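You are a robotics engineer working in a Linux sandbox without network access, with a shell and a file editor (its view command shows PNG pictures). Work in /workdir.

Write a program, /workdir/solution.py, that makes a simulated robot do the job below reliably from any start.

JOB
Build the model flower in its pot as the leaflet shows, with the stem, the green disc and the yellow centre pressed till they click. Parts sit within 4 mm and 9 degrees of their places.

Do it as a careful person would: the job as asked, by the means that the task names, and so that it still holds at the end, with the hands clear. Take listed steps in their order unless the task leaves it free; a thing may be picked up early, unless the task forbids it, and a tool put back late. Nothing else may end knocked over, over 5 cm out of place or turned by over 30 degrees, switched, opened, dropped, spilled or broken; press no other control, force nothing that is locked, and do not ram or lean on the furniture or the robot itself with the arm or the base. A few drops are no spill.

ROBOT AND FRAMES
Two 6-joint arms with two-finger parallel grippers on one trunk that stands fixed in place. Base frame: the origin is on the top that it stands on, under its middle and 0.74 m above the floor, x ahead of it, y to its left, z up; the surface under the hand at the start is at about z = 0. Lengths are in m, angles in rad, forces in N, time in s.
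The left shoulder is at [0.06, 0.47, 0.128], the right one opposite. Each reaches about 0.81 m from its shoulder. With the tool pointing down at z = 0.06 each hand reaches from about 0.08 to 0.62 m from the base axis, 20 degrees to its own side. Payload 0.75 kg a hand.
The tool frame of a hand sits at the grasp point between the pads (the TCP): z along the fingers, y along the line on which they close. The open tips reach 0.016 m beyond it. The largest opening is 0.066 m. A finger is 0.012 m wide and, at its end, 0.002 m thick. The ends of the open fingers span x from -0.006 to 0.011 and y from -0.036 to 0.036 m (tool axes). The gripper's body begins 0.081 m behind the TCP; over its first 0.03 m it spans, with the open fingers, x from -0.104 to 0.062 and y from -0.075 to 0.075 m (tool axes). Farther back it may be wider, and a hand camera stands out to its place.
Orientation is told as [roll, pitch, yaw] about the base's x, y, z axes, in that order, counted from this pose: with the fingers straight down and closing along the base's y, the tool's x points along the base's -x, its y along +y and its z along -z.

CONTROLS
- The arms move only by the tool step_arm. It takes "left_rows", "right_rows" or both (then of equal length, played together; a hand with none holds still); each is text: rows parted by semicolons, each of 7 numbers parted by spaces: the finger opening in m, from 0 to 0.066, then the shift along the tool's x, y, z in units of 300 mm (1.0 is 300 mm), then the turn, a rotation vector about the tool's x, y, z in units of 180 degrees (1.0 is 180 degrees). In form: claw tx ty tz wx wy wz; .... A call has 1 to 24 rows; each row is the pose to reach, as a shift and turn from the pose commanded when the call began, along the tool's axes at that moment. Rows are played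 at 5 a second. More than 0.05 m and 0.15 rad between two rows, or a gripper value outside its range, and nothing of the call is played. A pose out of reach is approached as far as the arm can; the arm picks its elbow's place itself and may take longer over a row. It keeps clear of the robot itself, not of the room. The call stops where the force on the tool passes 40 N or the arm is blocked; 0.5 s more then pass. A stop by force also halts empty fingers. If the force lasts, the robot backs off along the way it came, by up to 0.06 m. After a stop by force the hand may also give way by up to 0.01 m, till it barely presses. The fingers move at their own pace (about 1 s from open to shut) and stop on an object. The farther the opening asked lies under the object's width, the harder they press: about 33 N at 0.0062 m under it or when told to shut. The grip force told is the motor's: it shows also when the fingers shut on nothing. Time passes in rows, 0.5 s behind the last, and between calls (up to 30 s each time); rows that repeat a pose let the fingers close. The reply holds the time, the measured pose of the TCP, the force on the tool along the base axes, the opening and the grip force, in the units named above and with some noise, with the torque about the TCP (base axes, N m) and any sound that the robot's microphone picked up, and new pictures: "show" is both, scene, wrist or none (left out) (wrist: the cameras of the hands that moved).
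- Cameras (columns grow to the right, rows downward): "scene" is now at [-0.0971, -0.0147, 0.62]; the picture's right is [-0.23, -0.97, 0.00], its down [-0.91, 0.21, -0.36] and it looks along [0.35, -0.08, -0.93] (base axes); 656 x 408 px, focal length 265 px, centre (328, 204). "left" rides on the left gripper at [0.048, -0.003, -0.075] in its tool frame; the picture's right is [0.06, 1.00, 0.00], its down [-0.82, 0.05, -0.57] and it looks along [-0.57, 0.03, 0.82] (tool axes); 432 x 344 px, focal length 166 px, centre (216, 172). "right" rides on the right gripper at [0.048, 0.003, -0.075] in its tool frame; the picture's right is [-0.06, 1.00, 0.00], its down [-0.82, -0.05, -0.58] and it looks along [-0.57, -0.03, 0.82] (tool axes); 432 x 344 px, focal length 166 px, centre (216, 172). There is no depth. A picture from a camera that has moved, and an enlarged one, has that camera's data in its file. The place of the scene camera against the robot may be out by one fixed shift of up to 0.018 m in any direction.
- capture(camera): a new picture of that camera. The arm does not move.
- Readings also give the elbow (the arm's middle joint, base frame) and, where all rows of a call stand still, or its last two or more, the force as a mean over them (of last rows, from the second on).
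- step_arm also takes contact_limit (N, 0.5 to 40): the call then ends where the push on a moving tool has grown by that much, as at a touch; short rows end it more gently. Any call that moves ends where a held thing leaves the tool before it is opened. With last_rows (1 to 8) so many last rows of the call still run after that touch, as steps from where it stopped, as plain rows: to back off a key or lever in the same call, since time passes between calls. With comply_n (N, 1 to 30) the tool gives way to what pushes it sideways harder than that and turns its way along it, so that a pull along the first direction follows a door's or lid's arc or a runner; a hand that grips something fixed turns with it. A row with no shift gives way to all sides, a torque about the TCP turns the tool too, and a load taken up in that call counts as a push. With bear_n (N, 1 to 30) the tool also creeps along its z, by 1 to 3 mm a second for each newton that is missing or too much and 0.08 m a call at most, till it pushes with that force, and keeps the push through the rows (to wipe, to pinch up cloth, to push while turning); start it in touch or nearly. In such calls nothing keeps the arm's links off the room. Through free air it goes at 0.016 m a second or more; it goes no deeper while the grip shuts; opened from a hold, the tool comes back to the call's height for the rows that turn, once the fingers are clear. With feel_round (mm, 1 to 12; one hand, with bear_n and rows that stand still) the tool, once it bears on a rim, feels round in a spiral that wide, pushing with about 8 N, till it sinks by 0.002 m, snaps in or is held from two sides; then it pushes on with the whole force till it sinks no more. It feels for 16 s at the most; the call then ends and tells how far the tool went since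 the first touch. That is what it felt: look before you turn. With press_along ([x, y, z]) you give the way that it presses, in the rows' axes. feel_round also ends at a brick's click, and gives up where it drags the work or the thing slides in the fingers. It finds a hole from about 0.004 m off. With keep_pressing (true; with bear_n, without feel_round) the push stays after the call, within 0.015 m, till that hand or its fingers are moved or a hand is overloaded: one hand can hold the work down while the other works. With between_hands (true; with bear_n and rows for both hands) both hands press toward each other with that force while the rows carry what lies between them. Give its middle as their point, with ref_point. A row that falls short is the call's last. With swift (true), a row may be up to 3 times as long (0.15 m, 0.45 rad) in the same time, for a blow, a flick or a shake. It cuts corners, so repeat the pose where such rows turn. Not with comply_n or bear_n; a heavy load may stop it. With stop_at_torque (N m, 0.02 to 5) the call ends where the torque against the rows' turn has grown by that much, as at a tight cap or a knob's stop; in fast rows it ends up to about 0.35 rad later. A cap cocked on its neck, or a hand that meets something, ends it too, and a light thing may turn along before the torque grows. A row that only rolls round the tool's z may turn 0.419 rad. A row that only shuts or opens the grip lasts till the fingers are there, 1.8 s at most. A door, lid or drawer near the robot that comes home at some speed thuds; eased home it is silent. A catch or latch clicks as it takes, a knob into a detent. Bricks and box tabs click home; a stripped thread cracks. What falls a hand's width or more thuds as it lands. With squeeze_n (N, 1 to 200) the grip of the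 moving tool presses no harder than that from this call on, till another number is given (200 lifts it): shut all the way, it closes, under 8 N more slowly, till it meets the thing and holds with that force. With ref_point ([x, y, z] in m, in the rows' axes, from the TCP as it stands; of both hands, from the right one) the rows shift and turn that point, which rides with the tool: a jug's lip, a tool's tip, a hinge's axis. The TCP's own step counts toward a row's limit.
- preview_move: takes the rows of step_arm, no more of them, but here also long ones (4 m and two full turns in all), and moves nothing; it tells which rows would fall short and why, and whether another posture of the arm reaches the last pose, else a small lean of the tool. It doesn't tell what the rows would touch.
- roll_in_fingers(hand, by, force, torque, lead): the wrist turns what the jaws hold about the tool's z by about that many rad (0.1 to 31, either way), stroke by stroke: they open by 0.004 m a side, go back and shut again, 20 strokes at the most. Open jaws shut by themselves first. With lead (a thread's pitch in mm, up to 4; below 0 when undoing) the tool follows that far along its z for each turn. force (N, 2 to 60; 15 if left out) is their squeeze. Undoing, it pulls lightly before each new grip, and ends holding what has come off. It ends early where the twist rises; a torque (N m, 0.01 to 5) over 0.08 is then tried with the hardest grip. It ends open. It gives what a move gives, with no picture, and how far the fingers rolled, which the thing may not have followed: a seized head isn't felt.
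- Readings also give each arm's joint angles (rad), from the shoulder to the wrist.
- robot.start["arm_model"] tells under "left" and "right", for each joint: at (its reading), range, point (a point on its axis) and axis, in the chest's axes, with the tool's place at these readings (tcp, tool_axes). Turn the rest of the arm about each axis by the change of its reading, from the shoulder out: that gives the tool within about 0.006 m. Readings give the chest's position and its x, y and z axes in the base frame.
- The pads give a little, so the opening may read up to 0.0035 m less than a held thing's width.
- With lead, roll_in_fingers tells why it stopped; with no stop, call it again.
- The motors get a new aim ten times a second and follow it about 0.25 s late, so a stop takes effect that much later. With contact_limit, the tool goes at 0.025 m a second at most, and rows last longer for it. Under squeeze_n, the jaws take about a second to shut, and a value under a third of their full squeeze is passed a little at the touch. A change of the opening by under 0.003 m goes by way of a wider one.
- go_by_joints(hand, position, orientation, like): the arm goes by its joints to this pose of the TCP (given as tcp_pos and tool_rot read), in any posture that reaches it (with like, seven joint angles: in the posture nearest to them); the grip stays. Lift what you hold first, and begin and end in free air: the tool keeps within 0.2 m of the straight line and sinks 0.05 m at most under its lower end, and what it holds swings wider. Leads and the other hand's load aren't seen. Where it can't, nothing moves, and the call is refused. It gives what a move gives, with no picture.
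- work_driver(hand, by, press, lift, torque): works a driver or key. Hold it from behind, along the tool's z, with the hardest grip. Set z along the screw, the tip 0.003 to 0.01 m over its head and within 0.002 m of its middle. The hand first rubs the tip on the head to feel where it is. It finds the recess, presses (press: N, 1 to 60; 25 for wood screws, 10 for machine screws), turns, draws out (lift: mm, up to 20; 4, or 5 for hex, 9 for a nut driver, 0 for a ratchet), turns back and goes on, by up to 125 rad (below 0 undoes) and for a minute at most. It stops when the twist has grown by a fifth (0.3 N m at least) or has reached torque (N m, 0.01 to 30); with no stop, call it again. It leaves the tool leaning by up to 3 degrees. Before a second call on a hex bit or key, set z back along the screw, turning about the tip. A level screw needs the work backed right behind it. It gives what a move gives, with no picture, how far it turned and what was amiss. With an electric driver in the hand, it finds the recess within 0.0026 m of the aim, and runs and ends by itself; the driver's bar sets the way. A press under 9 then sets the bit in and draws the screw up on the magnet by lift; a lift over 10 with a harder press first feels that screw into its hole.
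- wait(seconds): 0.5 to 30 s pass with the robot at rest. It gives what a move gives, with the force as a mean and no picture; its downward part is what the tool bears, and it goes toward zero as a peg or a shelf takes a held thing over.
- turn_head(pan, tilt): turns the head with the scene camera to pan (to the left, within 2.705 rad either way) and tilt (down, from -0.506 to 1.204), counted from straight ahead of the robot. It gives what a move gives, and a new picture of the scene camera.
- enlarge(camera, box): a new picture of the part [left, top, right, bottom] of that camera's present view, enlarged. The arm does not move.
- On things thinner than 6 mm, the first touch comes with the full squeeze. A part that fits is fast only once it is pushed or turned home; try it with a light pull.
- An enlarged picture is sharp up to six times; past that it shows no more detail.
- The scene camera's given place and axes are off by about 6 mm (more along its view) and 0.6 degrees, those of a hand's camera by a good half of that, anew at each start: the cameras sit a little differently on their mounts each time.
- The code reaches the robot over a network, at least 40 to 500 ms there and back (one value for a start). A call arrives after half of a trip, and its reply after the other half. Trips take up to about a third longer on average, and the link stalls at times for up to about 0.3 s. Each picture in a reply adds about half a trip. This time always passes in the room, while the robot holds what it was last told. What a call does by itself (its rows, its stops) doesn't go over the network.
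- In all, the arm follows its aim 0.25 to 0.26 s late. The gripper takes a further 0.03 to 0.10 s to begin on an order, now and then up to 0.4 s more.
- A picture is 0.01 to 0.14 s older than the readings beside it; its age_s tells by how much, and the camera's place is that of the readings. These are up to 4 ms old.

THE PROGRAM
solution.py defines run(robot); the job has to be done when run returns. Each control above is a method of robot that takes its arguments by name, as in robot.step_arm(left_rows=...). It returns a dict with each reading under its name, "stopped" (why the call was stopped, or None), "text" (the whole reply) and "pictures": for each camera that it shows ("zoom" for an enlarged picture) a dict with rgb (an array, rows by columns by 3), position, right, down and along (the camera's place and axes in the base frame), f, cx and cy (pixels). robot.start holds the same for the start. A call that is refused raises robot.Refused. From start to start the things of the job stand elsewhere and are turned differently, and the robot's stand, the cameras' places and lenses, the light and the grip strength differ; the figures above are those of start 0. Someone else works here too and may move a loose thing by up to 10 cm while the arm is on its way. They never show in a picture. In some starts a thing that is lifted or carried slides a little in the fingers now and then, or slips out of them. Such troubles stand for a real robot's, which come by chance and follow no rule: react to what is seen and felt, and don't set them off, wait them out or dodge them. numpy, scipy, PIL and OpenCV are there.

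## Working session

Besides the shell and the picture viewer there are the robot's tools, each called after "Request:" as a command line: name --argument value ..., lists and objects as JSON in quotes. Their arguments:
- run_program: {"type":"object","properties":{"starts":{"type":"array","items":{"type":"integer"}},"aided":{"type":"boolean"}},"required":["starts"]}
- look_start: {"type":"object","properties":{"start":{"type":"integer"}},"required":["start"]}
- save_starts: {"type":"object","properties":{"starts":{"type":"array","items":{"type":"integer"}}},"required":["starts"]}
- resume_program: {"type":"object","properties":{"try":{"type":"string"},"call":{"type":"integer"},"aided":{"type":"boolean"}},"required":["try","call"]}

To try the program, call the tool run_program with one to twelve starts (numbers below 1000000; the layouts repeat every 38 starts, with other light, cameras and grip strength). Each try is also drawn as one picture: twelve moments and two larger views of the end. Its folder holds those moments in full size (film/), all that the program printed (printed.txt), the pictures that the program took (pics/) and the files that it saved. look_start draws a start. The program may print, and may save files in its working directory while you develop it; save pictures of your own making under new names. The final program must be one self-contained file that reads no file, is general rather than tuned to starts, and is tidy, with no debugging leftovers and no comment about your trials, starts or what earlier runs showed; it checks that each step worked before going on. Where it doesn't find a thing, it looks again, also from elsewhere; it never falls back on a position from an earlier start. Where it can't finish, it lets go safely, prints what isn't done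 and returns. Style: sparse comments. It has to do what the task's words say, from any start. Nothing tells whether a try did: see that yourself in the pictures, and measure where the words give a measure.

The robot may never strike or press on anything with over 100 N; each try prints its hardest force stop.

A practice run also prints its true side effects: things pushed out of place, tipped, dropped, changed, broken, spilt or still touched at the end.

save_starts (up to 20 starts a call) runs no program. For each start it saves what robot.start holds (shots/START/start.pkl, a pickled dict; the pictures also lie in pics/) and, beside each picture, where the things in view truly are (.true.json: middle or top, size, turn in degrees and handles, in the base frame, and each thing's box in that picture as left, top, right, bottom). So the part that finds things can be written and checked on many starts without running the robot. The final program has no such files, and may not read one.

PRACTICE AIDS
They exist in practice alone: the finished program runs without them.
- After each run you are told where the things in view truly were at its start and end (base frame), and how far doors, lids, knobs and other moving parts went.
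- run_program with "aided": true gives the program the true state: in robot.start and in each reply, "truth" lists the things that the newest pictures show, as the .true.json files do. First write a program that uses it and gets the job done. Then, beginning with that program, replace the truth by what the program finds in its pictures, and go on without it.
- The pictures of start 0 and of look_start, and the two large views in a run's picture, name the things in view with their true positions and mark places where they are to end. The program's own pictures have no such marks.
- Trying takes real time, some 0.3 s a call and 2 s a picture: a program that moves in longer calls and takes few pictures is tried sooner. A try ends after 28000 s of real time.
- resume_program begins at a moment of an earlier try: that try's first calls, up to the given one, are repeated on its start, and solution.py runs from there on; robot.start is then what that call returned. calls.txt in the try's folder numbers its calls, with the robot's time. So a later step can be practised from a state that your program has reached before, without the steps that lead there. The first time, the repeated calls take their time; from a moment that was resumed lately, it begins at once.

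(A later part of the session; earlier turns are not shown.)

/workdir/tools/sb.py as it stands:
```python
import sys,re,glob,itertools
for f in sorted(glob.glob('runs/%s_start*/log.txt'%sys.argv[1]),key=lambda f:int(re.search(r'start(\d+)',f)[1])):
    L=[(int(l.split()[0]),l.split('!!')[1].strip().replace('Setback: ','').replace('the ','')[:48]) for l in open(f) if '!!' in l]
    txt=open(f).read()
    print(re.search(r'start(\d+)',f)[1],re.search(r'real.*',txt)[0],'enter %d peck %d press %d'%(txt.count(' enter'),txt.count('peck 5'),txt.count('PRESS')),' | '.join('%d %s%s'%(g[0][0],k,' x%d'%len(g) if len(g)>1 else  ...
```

Request:
run_program --starts '[2,4,6,11,3,21]' --aided true

```text
start 2: the program ran to its end; ended at 1560 s after 1020 calls; force stops 0; side effects: none; picture: runs/026_start2/film.png
truly, at the start (base frame, m): weighted flower pot middle [0.342, -0.04, 0.033], turned 8.0 degrees; model petal middle [0.335, 0.132, 0.009], turned 97.0 degrees; model petal middle [0.294, 0.357, 0.003], turned 41.0 degrees; model petal middle [0.102, 0.19, 0.003], turned -56.0 degrees; model petal middle [0.114, 0.034, 0.003], turned -14.0 degrees; model petal middle [0.29, -0.325, 0.009], turned 96.0 degrees; model petal middle [0.461, -0.446, 0.003], turned -39.0 degrees; model petal middle [0.434, -0.228, 0.009], turned 81.0 degrees; model petal middle [0.233, -0.064, 0.003], turned 5.0 degrees; model leaf middle [0.348, 0.286, 0.009], turned 5.0 degrees; model leaf middle [0.392, -0.312, 0.011], turned -166.0 degrees; model stem middle [0.39, 0.115, 0.075], turned -90.0 degrees; slotted blossom disc middle [0.093, -0.154, 0.019], turned -134.0 degrees; yellow flower centre middle [0.528, 0.2, 0.011], turned 51.0 degrees; stem parts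 board middle [0.33, 0.175, 0.012], turned -90.0 degrees; blossom parts board middle [0.33, -0.295, 0.012], turned -90.0 degrees
truly, at the end (base frame, m): weighted flower pot middle [0.341, -0.039, 0.033], turned 7.0 degrees; model petal middle [0.301, -0.006, 0.2], turned 141.0 degrees; model petal middle [0.347, -0.09, 0.2], turned -84.0 degrees; model petal middle [0.382, -0.071, 0.2], turned -39.0 degrees; model petal middle [0.309, -0.079, 0.2], turned -129.0 degrees; model petal middle [0.29, -0.044, 0.2], turned -174.0 degrees; model petal middle [0.336, 0.013, 0.2], turned 96.0 degrees; model petal middle [0.374, 0.001, 0.2], turned 51.0 degrees; model petal middle [0.393, -0.033, 0.2], turned 6.0 degrees; model leaf middle [0.404, -0.031, 0.091], turned 7.0 degrees; model leaf middle [0.279, -0.046, 0.091], turned -173.0 degrees; model stem middle [0.341, -0.039, 0.117], turned -85.0 degrees; slotted blossom disc middle [0.341, -0.039, 0.19], turned -174.0 degrees; yellow flower centre middle [0.341, -0.039, 0.211], turned 26.0 degrees; blossom parts board middle [0.33, -0.295, 0.012], turned -90.0 degrees; stem parts board middle [0.33, 0.175, 0.012], turned -90.0 degrees
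 1557 !! The flower is built.

start 4: the program ran to its end; ended at 1167 s after 841 calls; force stops 0; side effects: none; picture: runs/026_start4/film.png
truly, at the start (base frame, m): weighted flower pot middle [0.208, 0.019, 0.033], turned -91.0 degrees; model petal middle [-0.055, 0.197, 0.003], turned 38.0 degrees; model petal middle [0.207, 0.366, 0.003], turned -148.0 degrees; model petal middle [0.118, 0.212, 0.019], turned -68.0 degrees; model petal middle [0.299, 0.128, 0.008], turned 67.0 degrees; model petal middle [0.149, -0.085, 0.003], turned -12.0 degrees; model petal middle [0.087, -0.046, 0.003], turned 93.0 degrees; model petal middle [0.013, -0.33, 0.003], turned -82.0 degrees; model petal middle [0.14, -0.228, 0.009], turned 77.0 degrees; model leaf middle [0.324, 0.25, 0.008], turned -14.0 degrees; model leaf middle [0.299, -0.111, 0.005], turned 1.0 degrees; model stem middle [0.24, 0.165, 0.075], turned -90.0 degrees; slotted blossom disc middle [0.217, -0.223, 0.025], turned -164.0 degrees; yellow flower centre middle [0.094, 0.063, 0.011], turned -83.0 degrees; model flower leaflet middle [0.449, -0.031, 0.133], turned -87.0 degrees; stem parts board middle [0.18, 0.225, 0.012], turned -90.0 degrees
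truly, at the end (base frame, m): weighted flower pot middle [0.208, 0.019, 0.033], turned -91.0 degrees; model petal middle [0.26, 0.02, 0.2], turned 2.0 degrees; model petal middle [0.245, -0.017, 0.2], turned -43.0 degrees; model petal middle [0.173, -0.019, 0.2], turned -133.0 degrees; model petal middle [0.156, 0.017, 0.2], turned -178.0 degrees; model petal middle [0.21, -0.033, 0.2], turned -88.0 degrees; model petal middle [0.17, 0.054, 0.2], turned 137.0 degrees; model petal middle [0.243, 0.057, 0.2], turned 47.0 degrees; model petal middle [0.206, 0.071, 0.2], turned 92.0 degrees; model leaf middle [0.207, -0.044, 0.091], turned -91.0 degrees; model leaf middle [0.208, 0.082, 0.091], turned 89.0 degrees; slotted blossom disc middle [0.208, 0.019, 0.19], turned -178.0 degrees; yellow flower centre middle [0.208, 0.019, 0.211], turned -82.0 degrees; light switch rocker middle [0.585, 0.35, 0.403], turned to 7.0 degrees (shut -7.0, open 7.0); blossom parts board middle [0.18, -0.245, 0.012], turned -90.0 degrees; stem parts board middle [0.18, 0.225, 0.012], turned -90.0 degrees
truly, parts that move: light switch rocker turns from -7 (shut) to 7 (open) degrees: 7 at the start, 7 to 7 on the way, 7 at the end
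 1165 !! The flower is built.

start 6: the program ran to its end; ended at 1232 s after 945 calls; force stops 0; side effects: none; picture: runs/026_start6/film.png
truly, at the start (base frame, m): weighted flower pot middle [0.252, 0.006, 0.033], turned -94.0 degrees; model petal middle [0.146, 0.143, 0.006], turned -124.0 degrees; model petal middle [0.101, 0.253, 0.011], turned 22.0 degrees; model petal middle [0.198, 0.231, 0.009], turned -63.0 degrees; model petal middle [0.263, 0.436, 0.003], turned -33.0 degrees; model petal middle [0.359, -0.232, 0.007], turned -81.0 degrees; model petal middle [0.313, -0.368, 0.003], turned -75.0 degrees; model petal middle [0.139, 0.003, 0.003], turned -34.0 degrees; model petal middle [0.089, -0.347, 0.003], turned 103.0 degrees; model leaf middle [0.315, 0.096, 0.005], turned -147.0 degrees; model leaf middle [0.058, -0.157, 0.008], turned 29.0 degrees; model stem middle [0.29, 0.215, 0.075], turned -90.0 degrees; slotted blossom disc middle [0.321, -0.115, 0.025], turned 105.0 degrees; yellow flower centre middle [0.3, 0.3, 0.017], turned -54.0 degrees; model flower leaflet middle [0.501, 0.067, 0.133], turned -90.0 degrees; blossom parts board middle [0.204, -0.19, 0.012], turned -92.0 degrees
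truly, at the end (base frame, m): weighted flower pot middle [0.252, 0.006, 0.033], turned -94.0 degrees; model petal middle [0.285, -0.033, 0.2], turned -49.0 degrees; model petal middle [0.213, -0.027, 0.2], turned -139.0 degrees; model petal middle [0.303, 0.003, 0.2], turned -4.0 degrees; model petal middle [0.248, -0.045, 0.2], turned -95.0 degrees; model petal middle [0.2, 0.011, 0.2], turned 175.0 degrees; model petal middle [0.256, 0.058, 0.2], turned 86.0 degrees; model petal middle [0.291, 0.04, 0.2], turned 41.0 degrees; model petal middle [0.219, 0.046, 0.2], turned 131.0 degrees; model leaf middle [0.256, 0.069, 0.091], turned 86.0 degrees; model leaf middle [0.248, -0.056, 0.091], turned -94.0 degrees; model stem middle [0.252, 0.006, 0.117], turned 87.0 degrees; slotted blossom disc middle [0.252, 0.006, 0.19], turned 86.0 degrees; yellow flower centre middle [0.252, 0.006, 0.211], turned -91.0 degrees; stem parts board middle [0.23, 0.275, 0.012], turned -90.0 degrees; blossom parts board middle [0.202, -0.189, 0.012], turned -92.0 degrees
truly, parts that move: light switch rocker turns from -7 (shut) to 7 (open) degrees: 7 at the start, 7 to 7 on the way, 7 at the end
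 1231 !! The flower is built.

start 11: the program ran to its end; ended at 1106 s after 875 calls; force stops 0; side effects: none; picture: runs/026_start11/film.png
truly, at the start (base frame, m): weighted flower pot middle [0.342, -0.033, 0.033], turned -174.0 degrees; model petal middle [0.292, 0.221, 0.009], turned 134.0 degrees; model petal middle [0.312, 0.367, 0.003], turned 104.0 degrees; model petal middle [0.405, 0.031, 0.007], turned -160.0 degrees; model petal middle [0.084, 0.044, 0.003], turned 68.0 degrees; model petal middle [0.332, -0.174, 0.006], turned 67.0 degrees; model petal middle [0.402, -0.336, 0.017], turned -131.0 degrees; model petal middle [0.245, -0.285, 0.011], turned 14.0 degrees; model petal middle [0.222, -0.206, 0.012], turned 91.0 degrees; model leaf middle [0.199, 0.27, 0.008], turned -61.0 degrees; model leaf middle [0.376, -0.508, 0.005], turned -24.0 degrees; model stem middle [0.39, 0.115, 0.075], turned -90.0 degrees; slotted blossom disc middle [0.504, -0.346, 0.019], turned 52.0 degrees; yellow flower centre middle [0.22, 0.009, 0.011], turned -178.0 degrees; blossom parts board middle [0.352, -0.294, 0.012], turned -90.0 degrees; stem parts board middle [0.33, 0.175, 0.012], turned -90.0 degrees
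truly, at the end (base frame, m): weighted flower pot middle [0.342, -0.033, 0.033], turned -173.0 degrees; model petal middle [0.345, -0.085, 0.2], turned -86.0 degrees; model petal middle [0.381, -0.067, 0.2], turned -41.0 degrees; model petal middle [0.29, -0.037, 0.2], turned -176.0 degrees; model petal middle [0.303, 0.001, 0.2], turned 139.0 degrees; model petal middle [0.393, -0.03, 0.2], turned 4.0 degrees; model petal middle [0.308, -0.072, 0.2], turned -131.0 degrees; model petal middle [0.339, 0.018, 0.2], turned 94.0 degrees; model petal middle [0.376, 0.005, 0.2], turned 49.0 degrees; model leaf middle [0.404, -0.026, 0.091], turned 7.0 degrees; model leaf middle [0.279, -0.04, 0.091], turned -173.0 degrees; model stem middle [0.342, -0.033, 0.117], turned -84.0 degrees; slotted blossom disc middle [0.342, -0.033, 0.19], turned 94.0 degrees; yellow flower centre middle [0.342, -0.033, 0.211], turned -115.0 degrees; blossom parts board middle [0.352, -0.294, 0.012], turned -90.0 degrees; stem parts board middle [0.33, 0.175, 0.012], turned -90.0 degrees
 1105 !! The flower is built.

start 3: the program ran to its end; ended at 873 s after 600 calls; force stops 0; side effects: none; picture: runs/026_start3/film.png
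truly, at the start (base frame, m): weighted flower pot middle [0.312, -0.021, 0.033], turned -173.0 degrees; model petal middle [0.356, 0.226, 0.016], turned 78.0 degrees; model petal middle [0.45, 0.316, 0.003], turned 168.0 degrees; model petal middle [0.3, 0.087, 0.011], turned -59.0 degrees; model petal middle [0.178, 0.152, 0.003], turned 117.0 degrees; model petal middle [0.257, -0.116, 0.003], turned -161.0 degrees; model petal middle [0.081, -0.211, 0.003], turned 57.0 degrees; model petal middle [0.38, -0.235, 0.01], turned -103.0 degrees; model petal middle [0.474, -0.364, 0.006], turned 44.0 degrees; model leaf middle [0.273, 0.311, 0.008], turned -108.0 degrees; model leaf middle [0.389, -0.332, 0.011], turned -29.0 degrees; model stem middle [0.39, 0.115, 0.075], turned -90.0 degrees; slotted blossom disc middle [0.434, -0.063, 0.019], turned -126.0 degrees; yellow flower centre middle [0.433, 0.219, 0.017], turned 94.0 degrees; stem parts board middle [0.33, 0.175, 0.012], turned -90.0 degrees; model flower leaflet middle [0.609, -0.023, 0.133], turned -89.0 degrees
truly, at the end (base frame, m): weighted flower pot middle [0.311, -0.022, 0.033], turned -175.0 degrees; model petal middle [0.356, 0.226, 0.016], turned 78.0 degrees; model petal middle [0.45, 0.316, 0.003], turned 168.0 degrees; model petal middle [0.3, 0.087, 0.011], turned -59.0 degrees; model petal middle [0.178, 0.152, 0.003], turned 117.0 degrees; model petal middle [0.257, -0.116, 0.003], turned -161.0 degrees; model petal middle [0.081, -0.211, 0.003], turned 57.0 degrees; model petal middle [0.38, -0.235, 0.01], turned -103.0 degrees; model petal middle [0.474, -0.364, 0.006], turned 44.0 degrees; model leaf middle [0.374, -0.016, 0.091], turned 5.0 degrees; model leaf middle [0.249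, -0.028, 0.091], turned -175.0 degrees; model stem middle [0.311, -0.022, 0.117], turned -82.0 degrees; slotted blossom disc middle [0.434, -0.063, 0.019], turned -126.0 degrees; yellow flower centre middle [0.433, 0.219, 0.017], turned 94.0 degrees; blossom parts board middle [0.33, -0.295, 0.012], turned -90.0 degrees
truly, parts that move: door lever turns from 0 (shut) to 40 (open) degrees: -0 at the start, -0 to -0 on the way, -0 at the end
  873 !! Not done: leaf, disc, petal, petal, petal, petal, petal, petal, petal, petal, centre.

start 21: the program ran to its end; ended at 1592 s after 1048 calls; force stops 0; side effects: none; picture: runs/026_start21/film.png
truly, at the start (base frame, m): weighted flower pot middle [0.202, -0.064, 0.033], turned -155.0 degrees; model petal middle [0.067, 0.131, 0.003], turned -62.0 degrees; model petal middle [0.241, 0.047, 0.006], turned -89.0 degrees; model petal middle [0.205, 0.368, 0.003], turned 41.0 degrees; model petal middle [0.199, 0.215, 0.009], turned 161.0 degrees; model petal middle [0.169, -0.198, 0.02], turned -4.0 degrees; model petal middle [0.207, -0.272, 0.009], turned -89.0 degrees; model petal middle [0.284, -0.328, 0.009], turned -51.0 degrees; model petal middle [0.215, -0.415, 0.006], turned -116.0 degrees; model leaf middle [0.292, 0.275, 0.026], turned 158.0 degrees; model leaf middle [0.208, -0.499, 0.005], turned 144.0 degrees; model stem middle [0.29, 0.115, 0.075], turned -90.0 degrees; slotted blossom disc middle [0.331, -0.206, 0.025], turned -118.0 degrees; yellow flower centre middle [0.348, -0.045, 0.011], turned -89.0 degrees; model flower leaflet middle [0.504, -0.046, 0.133], turned -91.0 degrees; stem parts board middle [0.23, 0.175, 0.012], turned -90.0 degrees
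truly, at the end (base frame, m): weighted flower pot middle [0.202, -0.064, 0.033], turned -155.0 degrees; model petal middle [0.224, -0.11, 0.2], turned -63.0 degrees; model petal middle [0.186, -0.113, 0.2], turned -109.0 degrees; model petal middle [0.155, -0.087, 0.2], turned -153.0 degrees; model petal middle [0.179, -0.018, 0.2], turned 117.0 degrees; model petal middle [0.25, -0.08, 0.2], turned -19.0 degrees; model petal middle [0.248, -0.041, 0.2], turned 26.0 degrees; model petal middle [0.218, -0.015, 0.2], turned 72.0 degrees; model petal middle [0.153, -0.048, 0.2], turned 162.0 degrees; model leaf middle [0.145, -0.091, 0.091], turned -155.0 degrees; model leaf middle [0.258, -0.037, 0.091], turned 25.0 degrees; model stem middle [0.202, -0.064, 0.117], turned 115.0 degrees; slotted blossom disc middle [0.202, -0.064, 0.19], turned -63.0 degrees; yellow flower centre middle [0.202, -0.064, 0.211], turned -130.0 degrees; blossom parts board middle [0.233, -0.281, 0.012], turned -94.0 degrees; door lever middle [0.672, 0.711, 0.281], turned to -0.0 degrees (shut 0.0, open 40.0)
truly, parts that move: door lever turns from 0 (shut) to 40 (open) degrees: -0 at the start, -0 to -0 on the way, -0 at the end
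 1590 !! The flower is built.
```

```bash
cd /workdir && cat src/e_arm.py src/f_plan.py src/g_survey.py
```

```text
# ---------------------------------------------------------------- one arm

class Trouble(Exception):
    pass


TIP = np.array([3, 0, 16]) * MM
FULL_OPEN = 0.066
STIFFNESS = np.array([300, 330, 600, 200, 400, 200])


def sag_and_play(hand, q):
    """How far each joint's command must lead it: against gravity, and against friction."""
    T, _, wrist = chain(hand, q)
    out = np.array([np.cos(q[0]), np.sin(q[0]), 0])
    load = 53 * (wrist - shoulder(hand)) @ out + 15 * (T[:3, 3] - wrist) @ out - 3
    return np.array([0, -load - 1, -6.5, 0, -1, 0]) * MM, np.array([2, 8.3 + 0.53 * abs(load), 7.3, 2.3, 4, 2]) * MM


class Arm:
    def __init__(self, robot, hand, heard):
        self.robot, self.hand, self.heard = robot, hand, heard
        picture = robot.start['pictures'][hand]
        self.command = read_pose(robot.start, hand)
        self.offset, self.twist, self.bias = np.zeros(3), np.eye(3), np.zeros((2, 6))
        self.zero, self.unsure = np.zeros(6), np.diag((np.array([1, 1, 1, 2, 2, 2]) * DEG) ** 2)
        self.tool = Node(shape=PALM)
        self.eye = Node(inv(self.command) @ camera_pose(picture), self.tool)
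        self.lens = View(picture, self.eye)
        self.fingers = [Node(parent=self.tool, shape=FINGERS[s]) for s in (1, -1)]
        self.links = [Node(shape=UPPER_LINK), Node(shape=FORE_LINK)]
        self.base = [Node(pose(p=shoulder(hand) * [1, 1, 0]), shape=shape) for shape in (PLATE, TURRET)]
        self.claw, self.held, self.hold, self.way_out = FULL_OPEN, None, None, None
        self.note(robot.start)

    @property
    def body(self):
        return [self.tool] + self.fingers + self.links

    @property
    def load(self):
        return [self.held] if self.held else []

    def link_poses(self, q):
        R = rot(EZ * q[0]) @ rot(EY * q[1])
        upper = pose(R, shoulder(self.hand))
        return upper, upper @ pose(rot(EY * q[2]), (CRANK, 0, UPPER))

    def ghost(self, q, opening):
        """The arm's shapes at other joint angles."""
        T = fk(self.hand, q)
        poses = T, T @ shift(y=opening / 2), T @ shift(y=-opening / 2), *self.link_poses(q)
        return [Node(at, shape=node.shape) for at, node in zip(poses, self.body)]

    def note(self, reply):
        self.angles = list(reply[self.hand + '_joint angles'])
        self.q = read_joints(reply, self.hand) + self.zero
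        self.read = fk(self.hand, self.q)
        self.opening = reply[self.hand + '_opening']
        self.tool.T = pose(self.twist @ self.read[:3, :3], self.read[:3, 3] + self.offset)
        for finger, s in zip(self.fingers, (1, -1)):
            finger.T = shift(y=s * self.opening / 2)
        for link, T in zip(self.links, self.link_poses(self.q)):
            link.T = T

    def adopt(self):
        """Keep the difference between the tool as seen and as read."""
        self.offset = self.tool.T[:3, 3] - self.read[:3, 3]
        self.twist = self.tool.T[:3, :3] @ self.read[:3, :3].T

    def spread(self):
        """The covariance of the tool's true pose about its reading."""
        J = jacobian(self.hand, self.q)
        return J @ self.unsure @ J.T + np.diag(np.repeat([2 * MM, 0.6 * DEG], 3) ** 2)

    def trust(self):
        """That covariance as a prior's weights."""
        return np.linalg.inv(np.linalg.cholesky(self.spread())) @ np.kron(np.eye(2), self.read[:3, :3])

    def learn(self):
        """Put the difference down to the joints' zeros, so that it also serves in other postures."""
        J, weight = jacobian(self.hand, self.q), np.linalg.inv(self.spread())
        error = np.r_[self.offset, rotvec(self.twist)]
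        gain = self.unsure @ J.T @ weight / max(error @ weight @ error / 20, 1.2)
        self.unsure = self.unsure - gain @ J @ self.unsure + np.eye(6) * (0.03 * DEG) ** 2
        self.zero, self.q = self.zero + gain @ error, self.q + gain @ error
        self.read = fk(self.hand, self.q)
        self.adopt()

    def forget(self):
        self.tool.T, self.bias = self.read.copy(), 0.7 * self.bias
        self.adopt()

    def send(self, poses):
        poses = list(poses)
        while poses:
            rows, last, start = [], self.command, inv(self.command)
            while poses and len(rows) < 21:
                share = 1 / max(max(np.divide(gap(last, poses[0]), (0.048, 0.145))), 1)
                last = poses.pop(0) if share == 1 else blend(last, poses[0], share)
                D = start @ last
                rows.append(' '.join('%.6f' % v for v in (self.claw, *D[:3, 3] / 0.3, *rotvec(D) / np.pi)))
            reply = self.robot.step_arm(**{self.hand + '_rows': '; '.join(rows)})
            self.command = last
            self.heard(reply)
            if reply['stopped'] or 'out of reach' in reply['text']:
                self.resync()
                raise Trouble('the %s arm %s' % (self.hand, reply['stopped'] or 'fell short'))

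    def resync(self):
        """After a stop the commanded pose is unknown, so give an absolute one."""
        for share in (1, 0):
            self.command = fk(self.hand, self.q - self.zero + share * sag_and_play(self.hand, self.q)[0])
            angles = Rotation.from_matrix(self.command[:3, :3] @ DOWN).as_euler('xyz')
            with contextlib.suppress(self.robot.Refused):
                return self.heard(self.robot.go_by_joints(hand=self.hand, position=self.command[:3, 3].tolist(),
                                                          orientation=angles.tolist(), like=self.angles))

    def follow(self, path, dwell=1):
        """Lead the joints along a path, then leave the command where friction holds them; gives their last ways."""
        poses, last, way = [], self.q, np.zeros(6)
        for q in path:
            sag, play = sag_and_play(self.hand, q) + self.bias
            way = np.clip(way + (q - last) / 0.0008, -1, 1)
            poses.append(fk(self.hand, q - self.zero + sag + way * play))
            last = q
        self.send(poses + poses[-1:] * dwell + [fk(self.hand, q - self.zero + sag)])
        return way

    def travel(self, stops):
        self.follow([q for a, b in zip([self.q] + stops, stops) for q in between(self.hand, a, b, 0.04, 0.135)])

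    def line(self, T, step):
        goal = pose(self.twist.T @ T[:3, :3], T[:3, 3] - self.offset)
        n = int(max(np.divide(gap(self.read, goal), (step, 0.1)))) + 1
        path = [ik(self.hand, blend(self.read, goal, (i + 1) / n), 0.002) for i in range(n)]
        if any(q is None for q in path) or np.abs(np.diff([self.q] + path, axis=0)).max() > 0.7:
            raise Trouble('the %s arm cannot reach' % self.hand)
        return path

    def glide(self, T, step=0.015, within=None):
        """Straight to a true tool pose; with within, learn from the miss and correct it unless something blocks."""
        for _ in range(3):
            path = self.line(T, step)
            way = self.follow(path)
            miss = gap(self.tool.T, T)[0]
            if within is None or miss > 3.5 * MM:
                break
            self.bias += 0.17 * np.array([abs(way), way]) * np.clip(path[-1] - self.q, -0.008, 0.008)
            if miss < within:
                break

    def push(self, T, force):
        """Go to T, bear straight down from there with this force and ease off again."""
        path = self.line(T, 1.2 * MM)
        J = jacobian(self.hand, path[-1])
        lead = -force * (J[2] + np.cross(J[3:].T, T[:3, :3] @ TIP)[:, 2]) / STIFFNESS
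        self.follow(path + [path[-1] + lead * s for s in np.linspace(0, 1, int(force / 2) + 2)], 2)

    def grip(self, claw):
        self.claw = float(np.clip(claw, 0, FULL_OPEN))
        self.send([self.command])

    def look(self, point, radius):
        return zoom(self.robot, self.hand, self.lens, point, radius)

    def overview(self):
        return View(self.robot.capture(camera=self.hand)['pictures'][self.hand], self.eye)

    def snapshot(self, point, radius):
        """A picture and the fingers in it, which stay behind when the arm moves on."""
        view, tool = self.look(point, radius), Node(self.tool.T)
        view.eye = Node(self.eye.T, tool)
        return view, [Node(finger.T, tool, finger.shape) for finger in self.fingers]

    def calibrate(self):
        """Place the hand's camera by where it sees the fingertips."""
        sights = []
        for claw in (0.02, FULL_OPEN):
            self.grip(claw)
            view = self.overview()
            sights += [Sight(view, Node(finger.T, self.tool, TIPS[s]), [Node(finger.T, self.tool, KNUCKLES[s])])
                       for finger, s in zip(self.fingers, (1, -1))]
        self.eye.T[:3, 3] = 0.048, -0.003 * SIDE[self.hand], -0.075
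        fit(sights, {self.eye: slack(3, 0.4)}, (16, 12, 8, 5, 3, 3))


def between(hand, a, b, step, angle):
    """Even joint steps from a to b."""
    poses = [fk(hand, a + (b - a) * s) for s in np.linspace(0, 1, 6)]
    worst = np.max([gap(A, B) for A, B in zip(poses, poses[1:])], axis=0)
    n = int(max(*(5 * worst / (step, angle)), np.abs(b - a).max() / 0.25)) + 1
    return [a + (b - a) * (i + 1) / n for i in range(n)]


def zoom(robot, camera, lens, point, radius):
    """An enlarged picture of a ball in the world."""
    P = apply(inv(lens.eye.world), point)
    size = np.array([lens.w, lens.h])
    half = size / 2 * np.clip(2 * lens.f * radius * norm(P) / max(P[2], 0.02) ** 2 / lens.h, 1 / 6, 1)
    middle = np.clip(lens.pixels(P), half, size - half)
    frame = np.round(np.r_[middle - half, middle + half]).astype(int).tolist()
    return View(robot.enlarge(camera=camera, box=frame)['pictures']['zoom'], lens.eye)


# ---------------------------------------------------------------- keeping clear

class Cloud:
    """Surface points of the things that stand in the way."""

    def __init__(self, nodes, wall):
        P = np.vstack([apply(n.world, n.shape.dots) for n in nodes])
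        self.P, self.wall = P[P[:, 2] > 0.5 * MM], wall
        self.square = (self.P ** 2).sum(1)

    def near(self, T, shape, reach):
        middle = apply(T, shape.middle)
        P = self.P[self.square - 2 * (self.P @ middle) < (shape.radius + reach) ** 2 - middle @ middle]
        P = (P - T[:3, 3]) @ T[:3, :3]
        return P[np.all((P > shape.low - reach) & (P < shape.high + reach), 1)]

    def room(self, T, shape, flare=0.0, reach=0.03):
        """The shape's distance from points, table and wall; flare asks for more behind the fingertips."""
        x, _, z = apply(T, shape.points).T
        room = min((z - flare * (TIP[2] - shape.points[:, 2])).min(), self.wall - 0.025 - x.max())
        P = self.near(T, shape, reach)
        if len(P):
            room = min(room, (shape.distance(P) - flare * (TIP[2] - P[:, 2])).min())
        return min(room, reach)


@functools.cache
def swept(side, travel):
    """What a finger passes through as it closes by travel (mm)."""
    return Shape([np.vstack([piece / MM, piece / MM - side * travel * EY]) for piece in FINGERS[side].pieces])


class Space:
    """The free room of one arm."""

    def __init__(self, arm, nodes, wall):
        self.arm, self.hand = arm, arm.hand
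        own, other = (Node(pose(p=shoulder(h) * [1, 1, 0]), shape=BASE_FENCE) for h in (self.hand, OTHER[self.hand]))
        self.things = Cloud(nodes + [other, Node(shape=MAST_FENCE)], wall)
        self.with_base = Cloud(nodes + [own, other, Node(shape=MAST_FENCE)], wall)

    def hand_room(self, T, opening, closed=1.0, load=None):
        room = self.with_base.room(T, PALM, 0.065)
        for s in (1, -1):
            finger = swept(s, round(max(opening - closed, 0) / 2 / MM))
            room = min(room, self.with_base.room(T @ shift(y=s * opening / 2), finger, 0.03))
        if load:
            room = min(room, self.with_base.room(T @ load.T, load.shape))
        return room

    def arm_room(self, q):
        upper, fore = self.arm.link_poses(q)
        own = UPPER_LINK.distance(apply(inv(upper) @ fk(self.hand, q), PALM.dots)).min()
        return min(own, self.things.room(upper, UPPER_LINK), self.things.room(fore, FORE_LINK))

    def room(self, q):
        arm = self.arm
        return min(self.hand_room(fk(self.hand, q), max(arm.opening, arm.claw), load=arm.held), self.arm_room(q))

    def route(self, goal, rng, wanted=0.02):
        """Joint stops that lead to the goal through free air."""
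        start = self.arm.q
        ends = [(fk(self.hand, q), self.room(q) - 0.002) for q in (start, goal)]

        def free(q):
            T = fk(self.hand, q)
            need = min([wanted] + [room + 6 * wanted * np.dot(gap(T, end), (1, 0.1)) for end, room in ends])
            return self.room(q) > need

        def clear(a, b):
            path = between(self.hand, a, b, 0.015, 0.1)
            return all(free(q) for k in (0, 2, 1, 3) for q in path[k::4])

        def raised(q):
            T = fk(self.hand, q)
            home = unit((shoulder(self.hand) - T[:3, 3]) * [1, 1, 0])
            ways = [EZ * up + home * back for up, back in ((0.05, 0), (0.12, 0), (0.11, 0.1), (0.2, 0), (0.2, 0.13))]
            ways += [EZ * 0.06 + rot(EZ * a * DEG) @ home * 0.06 for a in range(0, 360, 60)]
            found = (ik(self.hand, pose(p=way) @ T) for way in ways)
            return [r for r in found if r is not None and np.abs(r - q).max() < 2]

        def length(stops):
            return sum(norm((b - a) * [3, 3, 2, 1, 1, 0.7]) for a, b in zip([start] + stops, stops))

        if clear(start, goal):
            return [goal]
        firsts = [[]] + [[q] for q in raised(start) if clear(start, q)]
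        lasts = [[goal]] + [[q, goal] for q in raised(goal) if clear(q, goal)]
        for first, last in sorted(itertools.product(firsts, lasts), key=lambda p: length(p[0] + p[1]))[1:]:
            if clear(([start] + first)[-1], last[0]):
                return first + last
        for _ in range(300):
            first, last = firsts[rng.integers(len(firsts))], lasts[rng.integers(len(lasts))]
            a, b = ([start] + first)[-1], last[0]
            via = a + (b - a) * rng.uniform(0, 1, 6) + rng.normal([0, -0.3, 0, 0, 0, 0], 0.25)
            via = np.clip(via, Q_LOW + 0.1, Q_HIGH - 0.1)
            if free(via):
                out, on = clear(a, via), clear(via, b)
                if out and on:
                    return first + [via] + last
                firsts += [first + [via]] * out
                lasts += [[via] + last] * on
        if wanted > 0.015:
            return self.route(goal, rng, wanted / 2)
        raise Trouble('no free way for the %s arm' % self.hand)

    def lookouts(self, marks, blockers, elevation, distances, avoid, whim):
        """Joint angles, best first, from which the hand's camera sees the marks across the directions to avoid."""
        arm, focus = self.arm, marks.mean(0)
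        options = []
        for a, rise, distance in itertools.product(np.arange(0, 360, 20) * DEG, (0, -10, 12, 25), distances):
            e = (elevation + rise) * DEG
            out = np.array([np.cos(a) * np.cos(e), np.sin(a) * np.cos(e), np.sin(e)])
< truncated lines 321-342 >
...es the gain and the pose."""
    nodes[0].put(T)
    masks = [view.holes(nodes) if tint == 'holes' else view.coloured([n for n in nodes if n.shape.tint == tint])
             for tint in gains]
    x, y, w, h = cv2.boundingRect(sum(masks))
    if not w:
        return 0.0, T
    total = sum(cv2.filter2D(gain, -1, mask[y:y + h, x:x + w].astype(np.float32), borderType=cv2.BORDER_CONSTANT)
                for gain, mask in zip(gains.values(), masks))
    _, best, _, at = cv2.minMaxLoc(total)
    middle = nodes[0].middle
    moved = view.on_plane(view.project(middle) + at - (x + w // 2, y + h // 2), middle[2])
    return best, pose(p=moved - middle) @ T


def lowest(T, shape):
    return apply(T, shape.points)[:, 2].min()


def resting(shape, R, point):
    """The shape turned by R, lying on the point."""
    return pose(p=point - np.r_[apply(R, shape.middle)[:2], lowest(R, shape)]) @ R


def guesses(view, shape, point, blockers):
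    """Rough poses, best first, of a part that shows as the patch of its colour nearest to the point."""
    node = Node(pose(p=point - shape.middle), shape=shape)
    view = view.shrunk(max(round(1.3 * MM * view.scale(node)), 1))
    known = 1 - view.mask(blockers)
    tint = view.tint(shape.tint) * known
    solid = cv2.morphologyEx((tint > 0.5).astype(np.uint8), cv2.MORPH_OPEN, np.ones((2, 2), np.uint8))
    labels = cv2.connectedComponents(grown(solid, 4))[1]
    v, u = np.nonzero(solid)
    if len(u) < 20:
        return []
    away = np.linalg.norm(np.c_[u, v] - view.project(point), axis=1) / view.scale(node)
    patch = labels == np.argmax(np.bincount(labels[v, u], np.exp(-(away / 0.025) ** 2)))
    gains = {shape.tint: ((tint * patch - 0.45) * known).astype(np.float32)}
    if shape.holes:
        gains['holes'] = view.hollows(15 * MM * view.scale(node)) * patch
    found = []
    for R in RESTS[shape]:
        tries = [lay(view, [node], resting(shape, turn(EZ, yaw * DEG) @ R, point), gains) for yaw in range(0, 360, 10)]
        best = max(range(36), key=lambda k: tries[k][0])
        found += [tries[best], max((tries[best - k] for k in range(12, 25)), key=lambda t: t[0])]
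    return sorted(found, key=lambda t: -t[0])


def coverage(view, node, blockers):
    """The share of a shape that is in view, and the share of that which has its colour."""
    P = apply(node.world, node.shape.dots)
    uv = view.project(P)
    shown = view.inside(uv) & ~hidden(view.eye.world[:3, 3], P, [b for b in blockers if b is not node], 2 * MM)
    if not shown.any():
        return 0.0, 0.0
    return shown.mean(), view.sample(grown(view.tint(node.shape.tint), 1), uv[None, shown]).mean()


def far_edge(top):
    """How far ahead the green table ends at the wall."""
    green = np.log(top.rgb + 6) @ [-1, 2, -1]
    level = np.percentile(green, 80)
    table = green > level - max((level - np.median(green[0])) / 2, 0.07)
    return GRID[0, np.argmin(np.cumsum(table.mean(1) - 0.25)), 0]


class Bench:
    """What stands where on the table."""

    def __init__(self, robot, arms):
        self.robot, self.arms = robot, arms
        self.mast = Node(shape=MAST)
        self.leaflet, self.pot = Node(upright((FAR, 0, 0), -np.pi / 2), shape=LEAFLET), Node(shape=POT)
        self.boards = [Node(shape=shape) for shape in BOARDS]
        self.loose, self.built, self.furnished, self.wall = [], [], False, FAR
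        picture = robot.turn_head(pan=0.0, tilt=1.04)['pictures']['scene']
        self.scene = View(picture, Node(camera_pose(picture)))

    @property
    def things(self):
        return [self.mast, self.leaflet, self.pot] + self.boards + self.built + self.loose

    @property
    def blockers(self):
        return [node for node in self.things if node not in self.boards] + [n for a in self.arms for n in a.base]

    @property
    def limbs(self):
        return [node for arm in self.arms for node in arm.body + arm.load]

    def look(self, point, radius):
        return zoom(self.robot, 'scene', self.scene, point, radius)

    def overview(self):
        return View(self.robot.capture(camera='scene')['pictures']['scene'], self.scene.eye)

    def calibrate(self):
        """Place the scene camera by the plates under the arms, then by the boards as well."""
        pivot = Node(shift(0.1))
        self.scene.eye.attach(pivot)
        sights = [Sight(self.look(plate.middle * [1, 0.92, 0], 0.1), plate, [turret], 8 * MM)
                  for plate, turret in (arm.base for arm in self.arms)]
        given = {pivot: pivot.T}
        fit(sights, {pivot: slack(20, 0.4)}, (50, 35, 20, 10, 5, 3))
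        sights += self.find_furniture(self.overview())
        fit(sights, {pivot: slack(20, 0.4), **dict.fromkeys(self.boards, LEVEL)}, prior=given)
        self.scene.eye.attach(None)

    def find_furniture(self, view):
        top = view.overhead()
        self.wall = far_edge(top)
        front = [self.mast] + self.limbs + [node for arm in self.arms for node in arm.base]
        for node, x, y in ((self.leaflet, self.wall - 0.12, 0), (self.boards[0], 0.3, 0.22), (self.boards[1], 0.3, -0.22)):
            gain = (top.tint(node.shape.tint) - 0.4) * (1 - top.mask(front)) * (GRID[0] < self.wall - 0.015)
            gain[np.abs(GRID[1] - y) > node.shape.high[0] + 0.2] = -0.4
            before, sight, fits = node.T, Sight(view, node, front), []
            found = max((lay(top, [node], upright((x, y, 0), yaw * DEG), {node.shape.tint: gain})
                         for yaw in range(-120, -59, 3)), key=lambda t: t[0])[1]
            for T in (found, before) if self.furnished else (found,):
                node.put(T)
                fit([sight], {node: LEVEL}, (6, 4, 3))
                fits.append((sight.score(), node.T))
            node.T = max(fits, key=lambda f: f[0])[1]
            front = front + [node]
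        self.furnished = True
        sights = [Sight(self.look(board.middle, 0.15), board, self.blockers + self.limbs) for board in self.boards]
        fit(sights, dict.fromkeys(self.boards, LEVEL))
        return sights

    def match_pot(self, view):
        sights = [Sight(view, node, self.blockers + self.limbs) for node in [self.pot] + self.built]
        fit(sights, {self.pot: LEVEL})
        holes = np.concatenate([[tally(sights, 2)] * 20] + [m for sight in sights for m in sight.matches(2)[1:]])
        return (tally(sights, 2) + holes.mean()) / 2, self.pot.T

    def find_pot(self, view):
        pot, group, top = self.pot, [self.pot] + self.built, view.overhead()
        match, before = self.match_pot(self.look(pot.middle + EZ * 0.05, 0.13))
        if match > 0.65:
            return
        gain = top.tint('clay') - 0.25 * (1 - np.maximum(top.tint('green'), top.tint('pink')))
        gain *= (1 - top.mask([self.leaflet])) * (GRID[0] > 0) * (GRID[0] < self.wall) * (np.abs(GRID[1]) < 0.5)
        for _ in range(2):
            pot.T = lay(top, [pot], pot.T, {'clay': gain})[1]
        close = self.look(pot.middle + EZ * 0.05, 0.13)
        small = close.shrunk(2)
        gains = {node.shape.tint: small.tint(node.shape.tint) - 0.4 for node in group}
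        gains['holes'] = 2 * small.hollows(15 * MM * small.scale(pot))
        pot.T = max([lay(small, group, T, gains) for T in [pot.T @ turn(EZ, a * DEG) for a in range(0, 360, 6)]],
                    key=lambda t: t[0])[1]
        match, pot.T = max((match + 0.08, before), self.match_pot(close), key=lambda m: m[0])
        if match < 0.3:
            raise Trouble('the pot is not in view')

    def landing(self, view, uv):
        """Where the ray through a pixel first meets something, and what that is."""
        P = np.array([view.on_plane(uv, z) for z in np.arange(0.21, -MM, -2 * MM)])
        hits = [(np.argmax(inside), node) for node in self.boards + [self.pot] + self.built
                for inside in [node.shape.distance(apply(inv(node.world), P)) < MM] if inside.any()]
        index, node = min(hits, key=lambda hit: hit[0], default=(-1, None))
        return P[index], node

    def settle(self, part, eye):
        """Move a part along the line of sight until it lies on what is under it."""
        P = apply(part.world, part.shape.dots)
        ray = eye.world[:3, 3] - part.middle
        under = [n for n in self.boards + [self.pot] + self.built
                 if norm(n.middle - part.middle) < n.shape.radius + part.shape.radius]

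        def cost(d):
            air = min([P[:, 2].min() + d[2]] + [n.shape.distance(apply(inv(n.world), P + d)).min() for n in under])
            return abs(air) + 0.15 * abs(d[2])

        if not self.in_stand(part):
            part.put(pose(p=min((ray / ray[2] * z for z in np.arange(-25, 25, 0.5) * MM), key=cost)) @ part.world)

    def in_stand(self, part):
        return part.shape is STEM and gap(part.world, self.boards[0].world @ STEM_STAND)[0] < 0.006

    def missing(self, shape):
        held = [part for arm in self.arms for part in arm.load]
        return COUNTS[shape] - sum(part.shape is shape for part in self.loose + self.built + held)

    def seats(self, shape):
        """The places that are still free for parts of this shape."""
        base = next(node for node in [self.pot] + self.built if node.shape is BASES[shape])
        return [Node(T, base) for T in SEATS[shape]
                if not any(part.shape is shape and gap(part.T, T)[0] < 0.008 for part in self.built)]

    def discover(self, view, look, front):
        """Add the parts that show in the view and are not known yet."""
        for tint in ('green', 'pink', 'yellow'):
            spent = np.zeros((view.h, view.w), np.uint8)
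            for _ in range(14):
                shapes = [shape for shape in COUNTS if shape.tint == tint and self.missing(shape) > 0]
                known = [n for n in self.blockers if n.shape.tint == tint] + front + [self.leaflet]
                left = (view.tint(tint) > 0.5) & (grown(view.mask(known) | view.coloured([self.pot]), 2) + spent == 0)
                count, labels, stats, middles = cv2.connectedComponentsWithStats(left.astype(np.uint8))
                if count < 2 or not shapes:
                    break
                best = 1 + np.argmax(stats[1:, cv2.CC_STAT_AREA])
                point, support = self.landing(view, middles[best])
                if stats[best, cv2.CC_STAT_AREA] * (norm(point - view.eye.world[:3, 3]) / view.f) ** 2 < 80 * MM ** 2:
                    break
                blockers = [node for node in self.blockers if node is not support] + front
                if not (NEAR < point[0] < self.wall and abs(point[1]) < WIDE
                        and self.recognise(look(point, 0.085), shapes, point, blockers)):
                    spent |= labels == best

    def recognise(self, view, shapes, point, blockers):
        options = sorted(((gain, T, shape) for shape in shapes for gain, T in guesses(view, shape, point, blockers)),
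                         key=lambda o: -o[0])
        fits = []
        for gain, T, shape in options[:6]:
            if gain > max(0.7 * options[0][0], 15):
                part = Node(T, shape=shape)
                sight = Sight(view, part, blockers)
                fit([sight], {part: freedom(part)}, (10, 6, 3))
                usual = abs(tilt_of(T) - tilt_of(RESTS[shape][0])) < 0.1
                fits.append((sight.score() + gain / options[0][0] + 0.1 * usual, part))
        if not fits:
            return False
        part = max(fits, key=lambda f: f[0])[1]
        if coverage(view, part, blockers)[1] < 0.6:
            return False
        self.settle(part, view.eye)
        self.loose.append(part)
        return True

    def lies(self, part, view):
        shown, tinted = coverage(view, part, (self.things if self.in_stand(part) else self.blockers) + self.limbs)
        return shown < 0.25 or tinted > 0.8

    def stands(self, part, view):
        """Whether a leaf or petal is still in; a blade may gleam white, so its root decides."""
        shown, tinted = coverage(view, part, self.blockers + self.limbs)
        root = apply(part.world, box(-2, 5, -3, 3, 3, 4) * MM)
        others = [node for node in self.blockers + self.limbs if node is not part]
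        if part.shape in CLICKING or shown < 0.25 or tinted > 0.5 or hidden(view.eye.world[:3, 3], root, others).any():
            return True
        close = self.look(root[0], 0.05)
        return (close.sample(close.tint('green'), close.project(root)[None]).mean() > 0.4) == (part.shape is LEAF)

    def survey(self):
        view = self.overview()
        self.find_furniture(view)
        self.find_pot(view)
        self.loose = [part for part in self.loose if self.lies(part, view)]
        self.built = [part for part in self.built if self.stands(part, view)]
        stem = Node(self.boards[0].world @ STEM_STAND, shape=STEM)
        if self.missing(STEM) and coverage(view, stem, self.things + self.limbs)[1] > 0.8:
            self.loose.append(stem)
        self.discover(view, self.look, self.limbs)

    def pin_down(self, part, shots):
        """Fix a part's pose from the scene camera and the hand's pictures (view, fingers); gives the match."""
        point = part.middle * [1, 1, 0] + EZ * lowest(part.world, part.shape)
        blockers = [node for node in self.blockers if node is not part]
        above = [node for node in blockers if node is not self.pot or point[2] < 0.05]
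        scene = self.look(part.middle, part.shape.radius + 0.035)
        starts = [part.world] + [T for _, T in guesses(shots[0][0], part.shape, point, shots[0][1])[:3]
                                 + guesses(scene, part.shape, point, above + self.limbs)[:4]]
        if self.in_stand(part):
            starts, blockers = starts[:1], blockers + self.boards
        elif part.shape is STEM:
            starts = [T @ turn(EZ, a * DEG) for T in starts[:4] for a in (0, 30, 60)]
        mounts = {view.eye.parent: view.eye.parent.T for view, _ in shots}
        sights = [Sight(scene, part, blockers + self.limbs)] + [Sight(v, part, blockers + f) for v, f in shots]
        middle, best = part.middle, (0, part.world)
        for k, T in enumerate(starts):
            if any(gap(T, other)[1] < 0.2 for other in starts[:k]):
                continue
            part.put(pose(p=middle - apply(T, part.shape.middle)) @ T)
            part.T[:3, 3] += best_shifts(scene, [part], above + self.limbs, 0.02)[0]
            for view, fingers in shots:
                view.eye.parent.put(mounts[view.eye.parent])
                view.eye.parent.T[:3, 3] -= best_shifts(view, [part], fingers, 0.035)[0]
            fit(sights, {part: freedom(part), **dict.fromkeys(mounts, slack(6, 2.5))}, (16, 10, 6, 4, 3))
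            best = max(best, (tally(sights), part.world), key=lambda b: b[0])
        part.put(best[1])
        self.settle(part, scene.eye)
        return best[0]


def freedom(part):
    if part.shape is STEM and tilt_of(part.world) < 0.3:
        return slack([5, 5, 1], [1, 1, 5])
    return slack(6, 12)
```

```bash
cd /workdir && python3 tools/sb.py 026 | cut -c1-1800
```

```text
2 real 1273 cpu 123 enter 16 peck 40 press 1 187 leaf sticks. | 504 leaf would not go in. x2 | 1557 The flower is built.
3 real 747 cpu 80 enter 6 peck 39 press 0 309 leaf would not go in. x3 | 675 leaf did not stay in. | 698 leaf is not where it was. x11 | 873 Not done: leaf, disc, petal, petal, petal, petal
4 real 1026 cpu 140 enter 15 peck 16 press 1 158 cannot see leaf over its place. x2 | 1165 The flower is built.
6 real 1084 cpu 143 enter 13 peck 15 press 2 181 left hand cannot get at leaf. x2 | 651 right hand missed petal. x2 | 1231 The flower is built.
11 real 952 cpu 114 enter 13 peck 13 press 0 196 leaf is not where it was. | 1105 The flower is built.
21 real 1445 cpu 250 enter 14 peck 15 press 1 259 cannot see leaf over its place. | 265 no free way for right arm. | 1463 left arm cannot reach. | 1540 right arm fell short. | 1590 The flower is built.
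```

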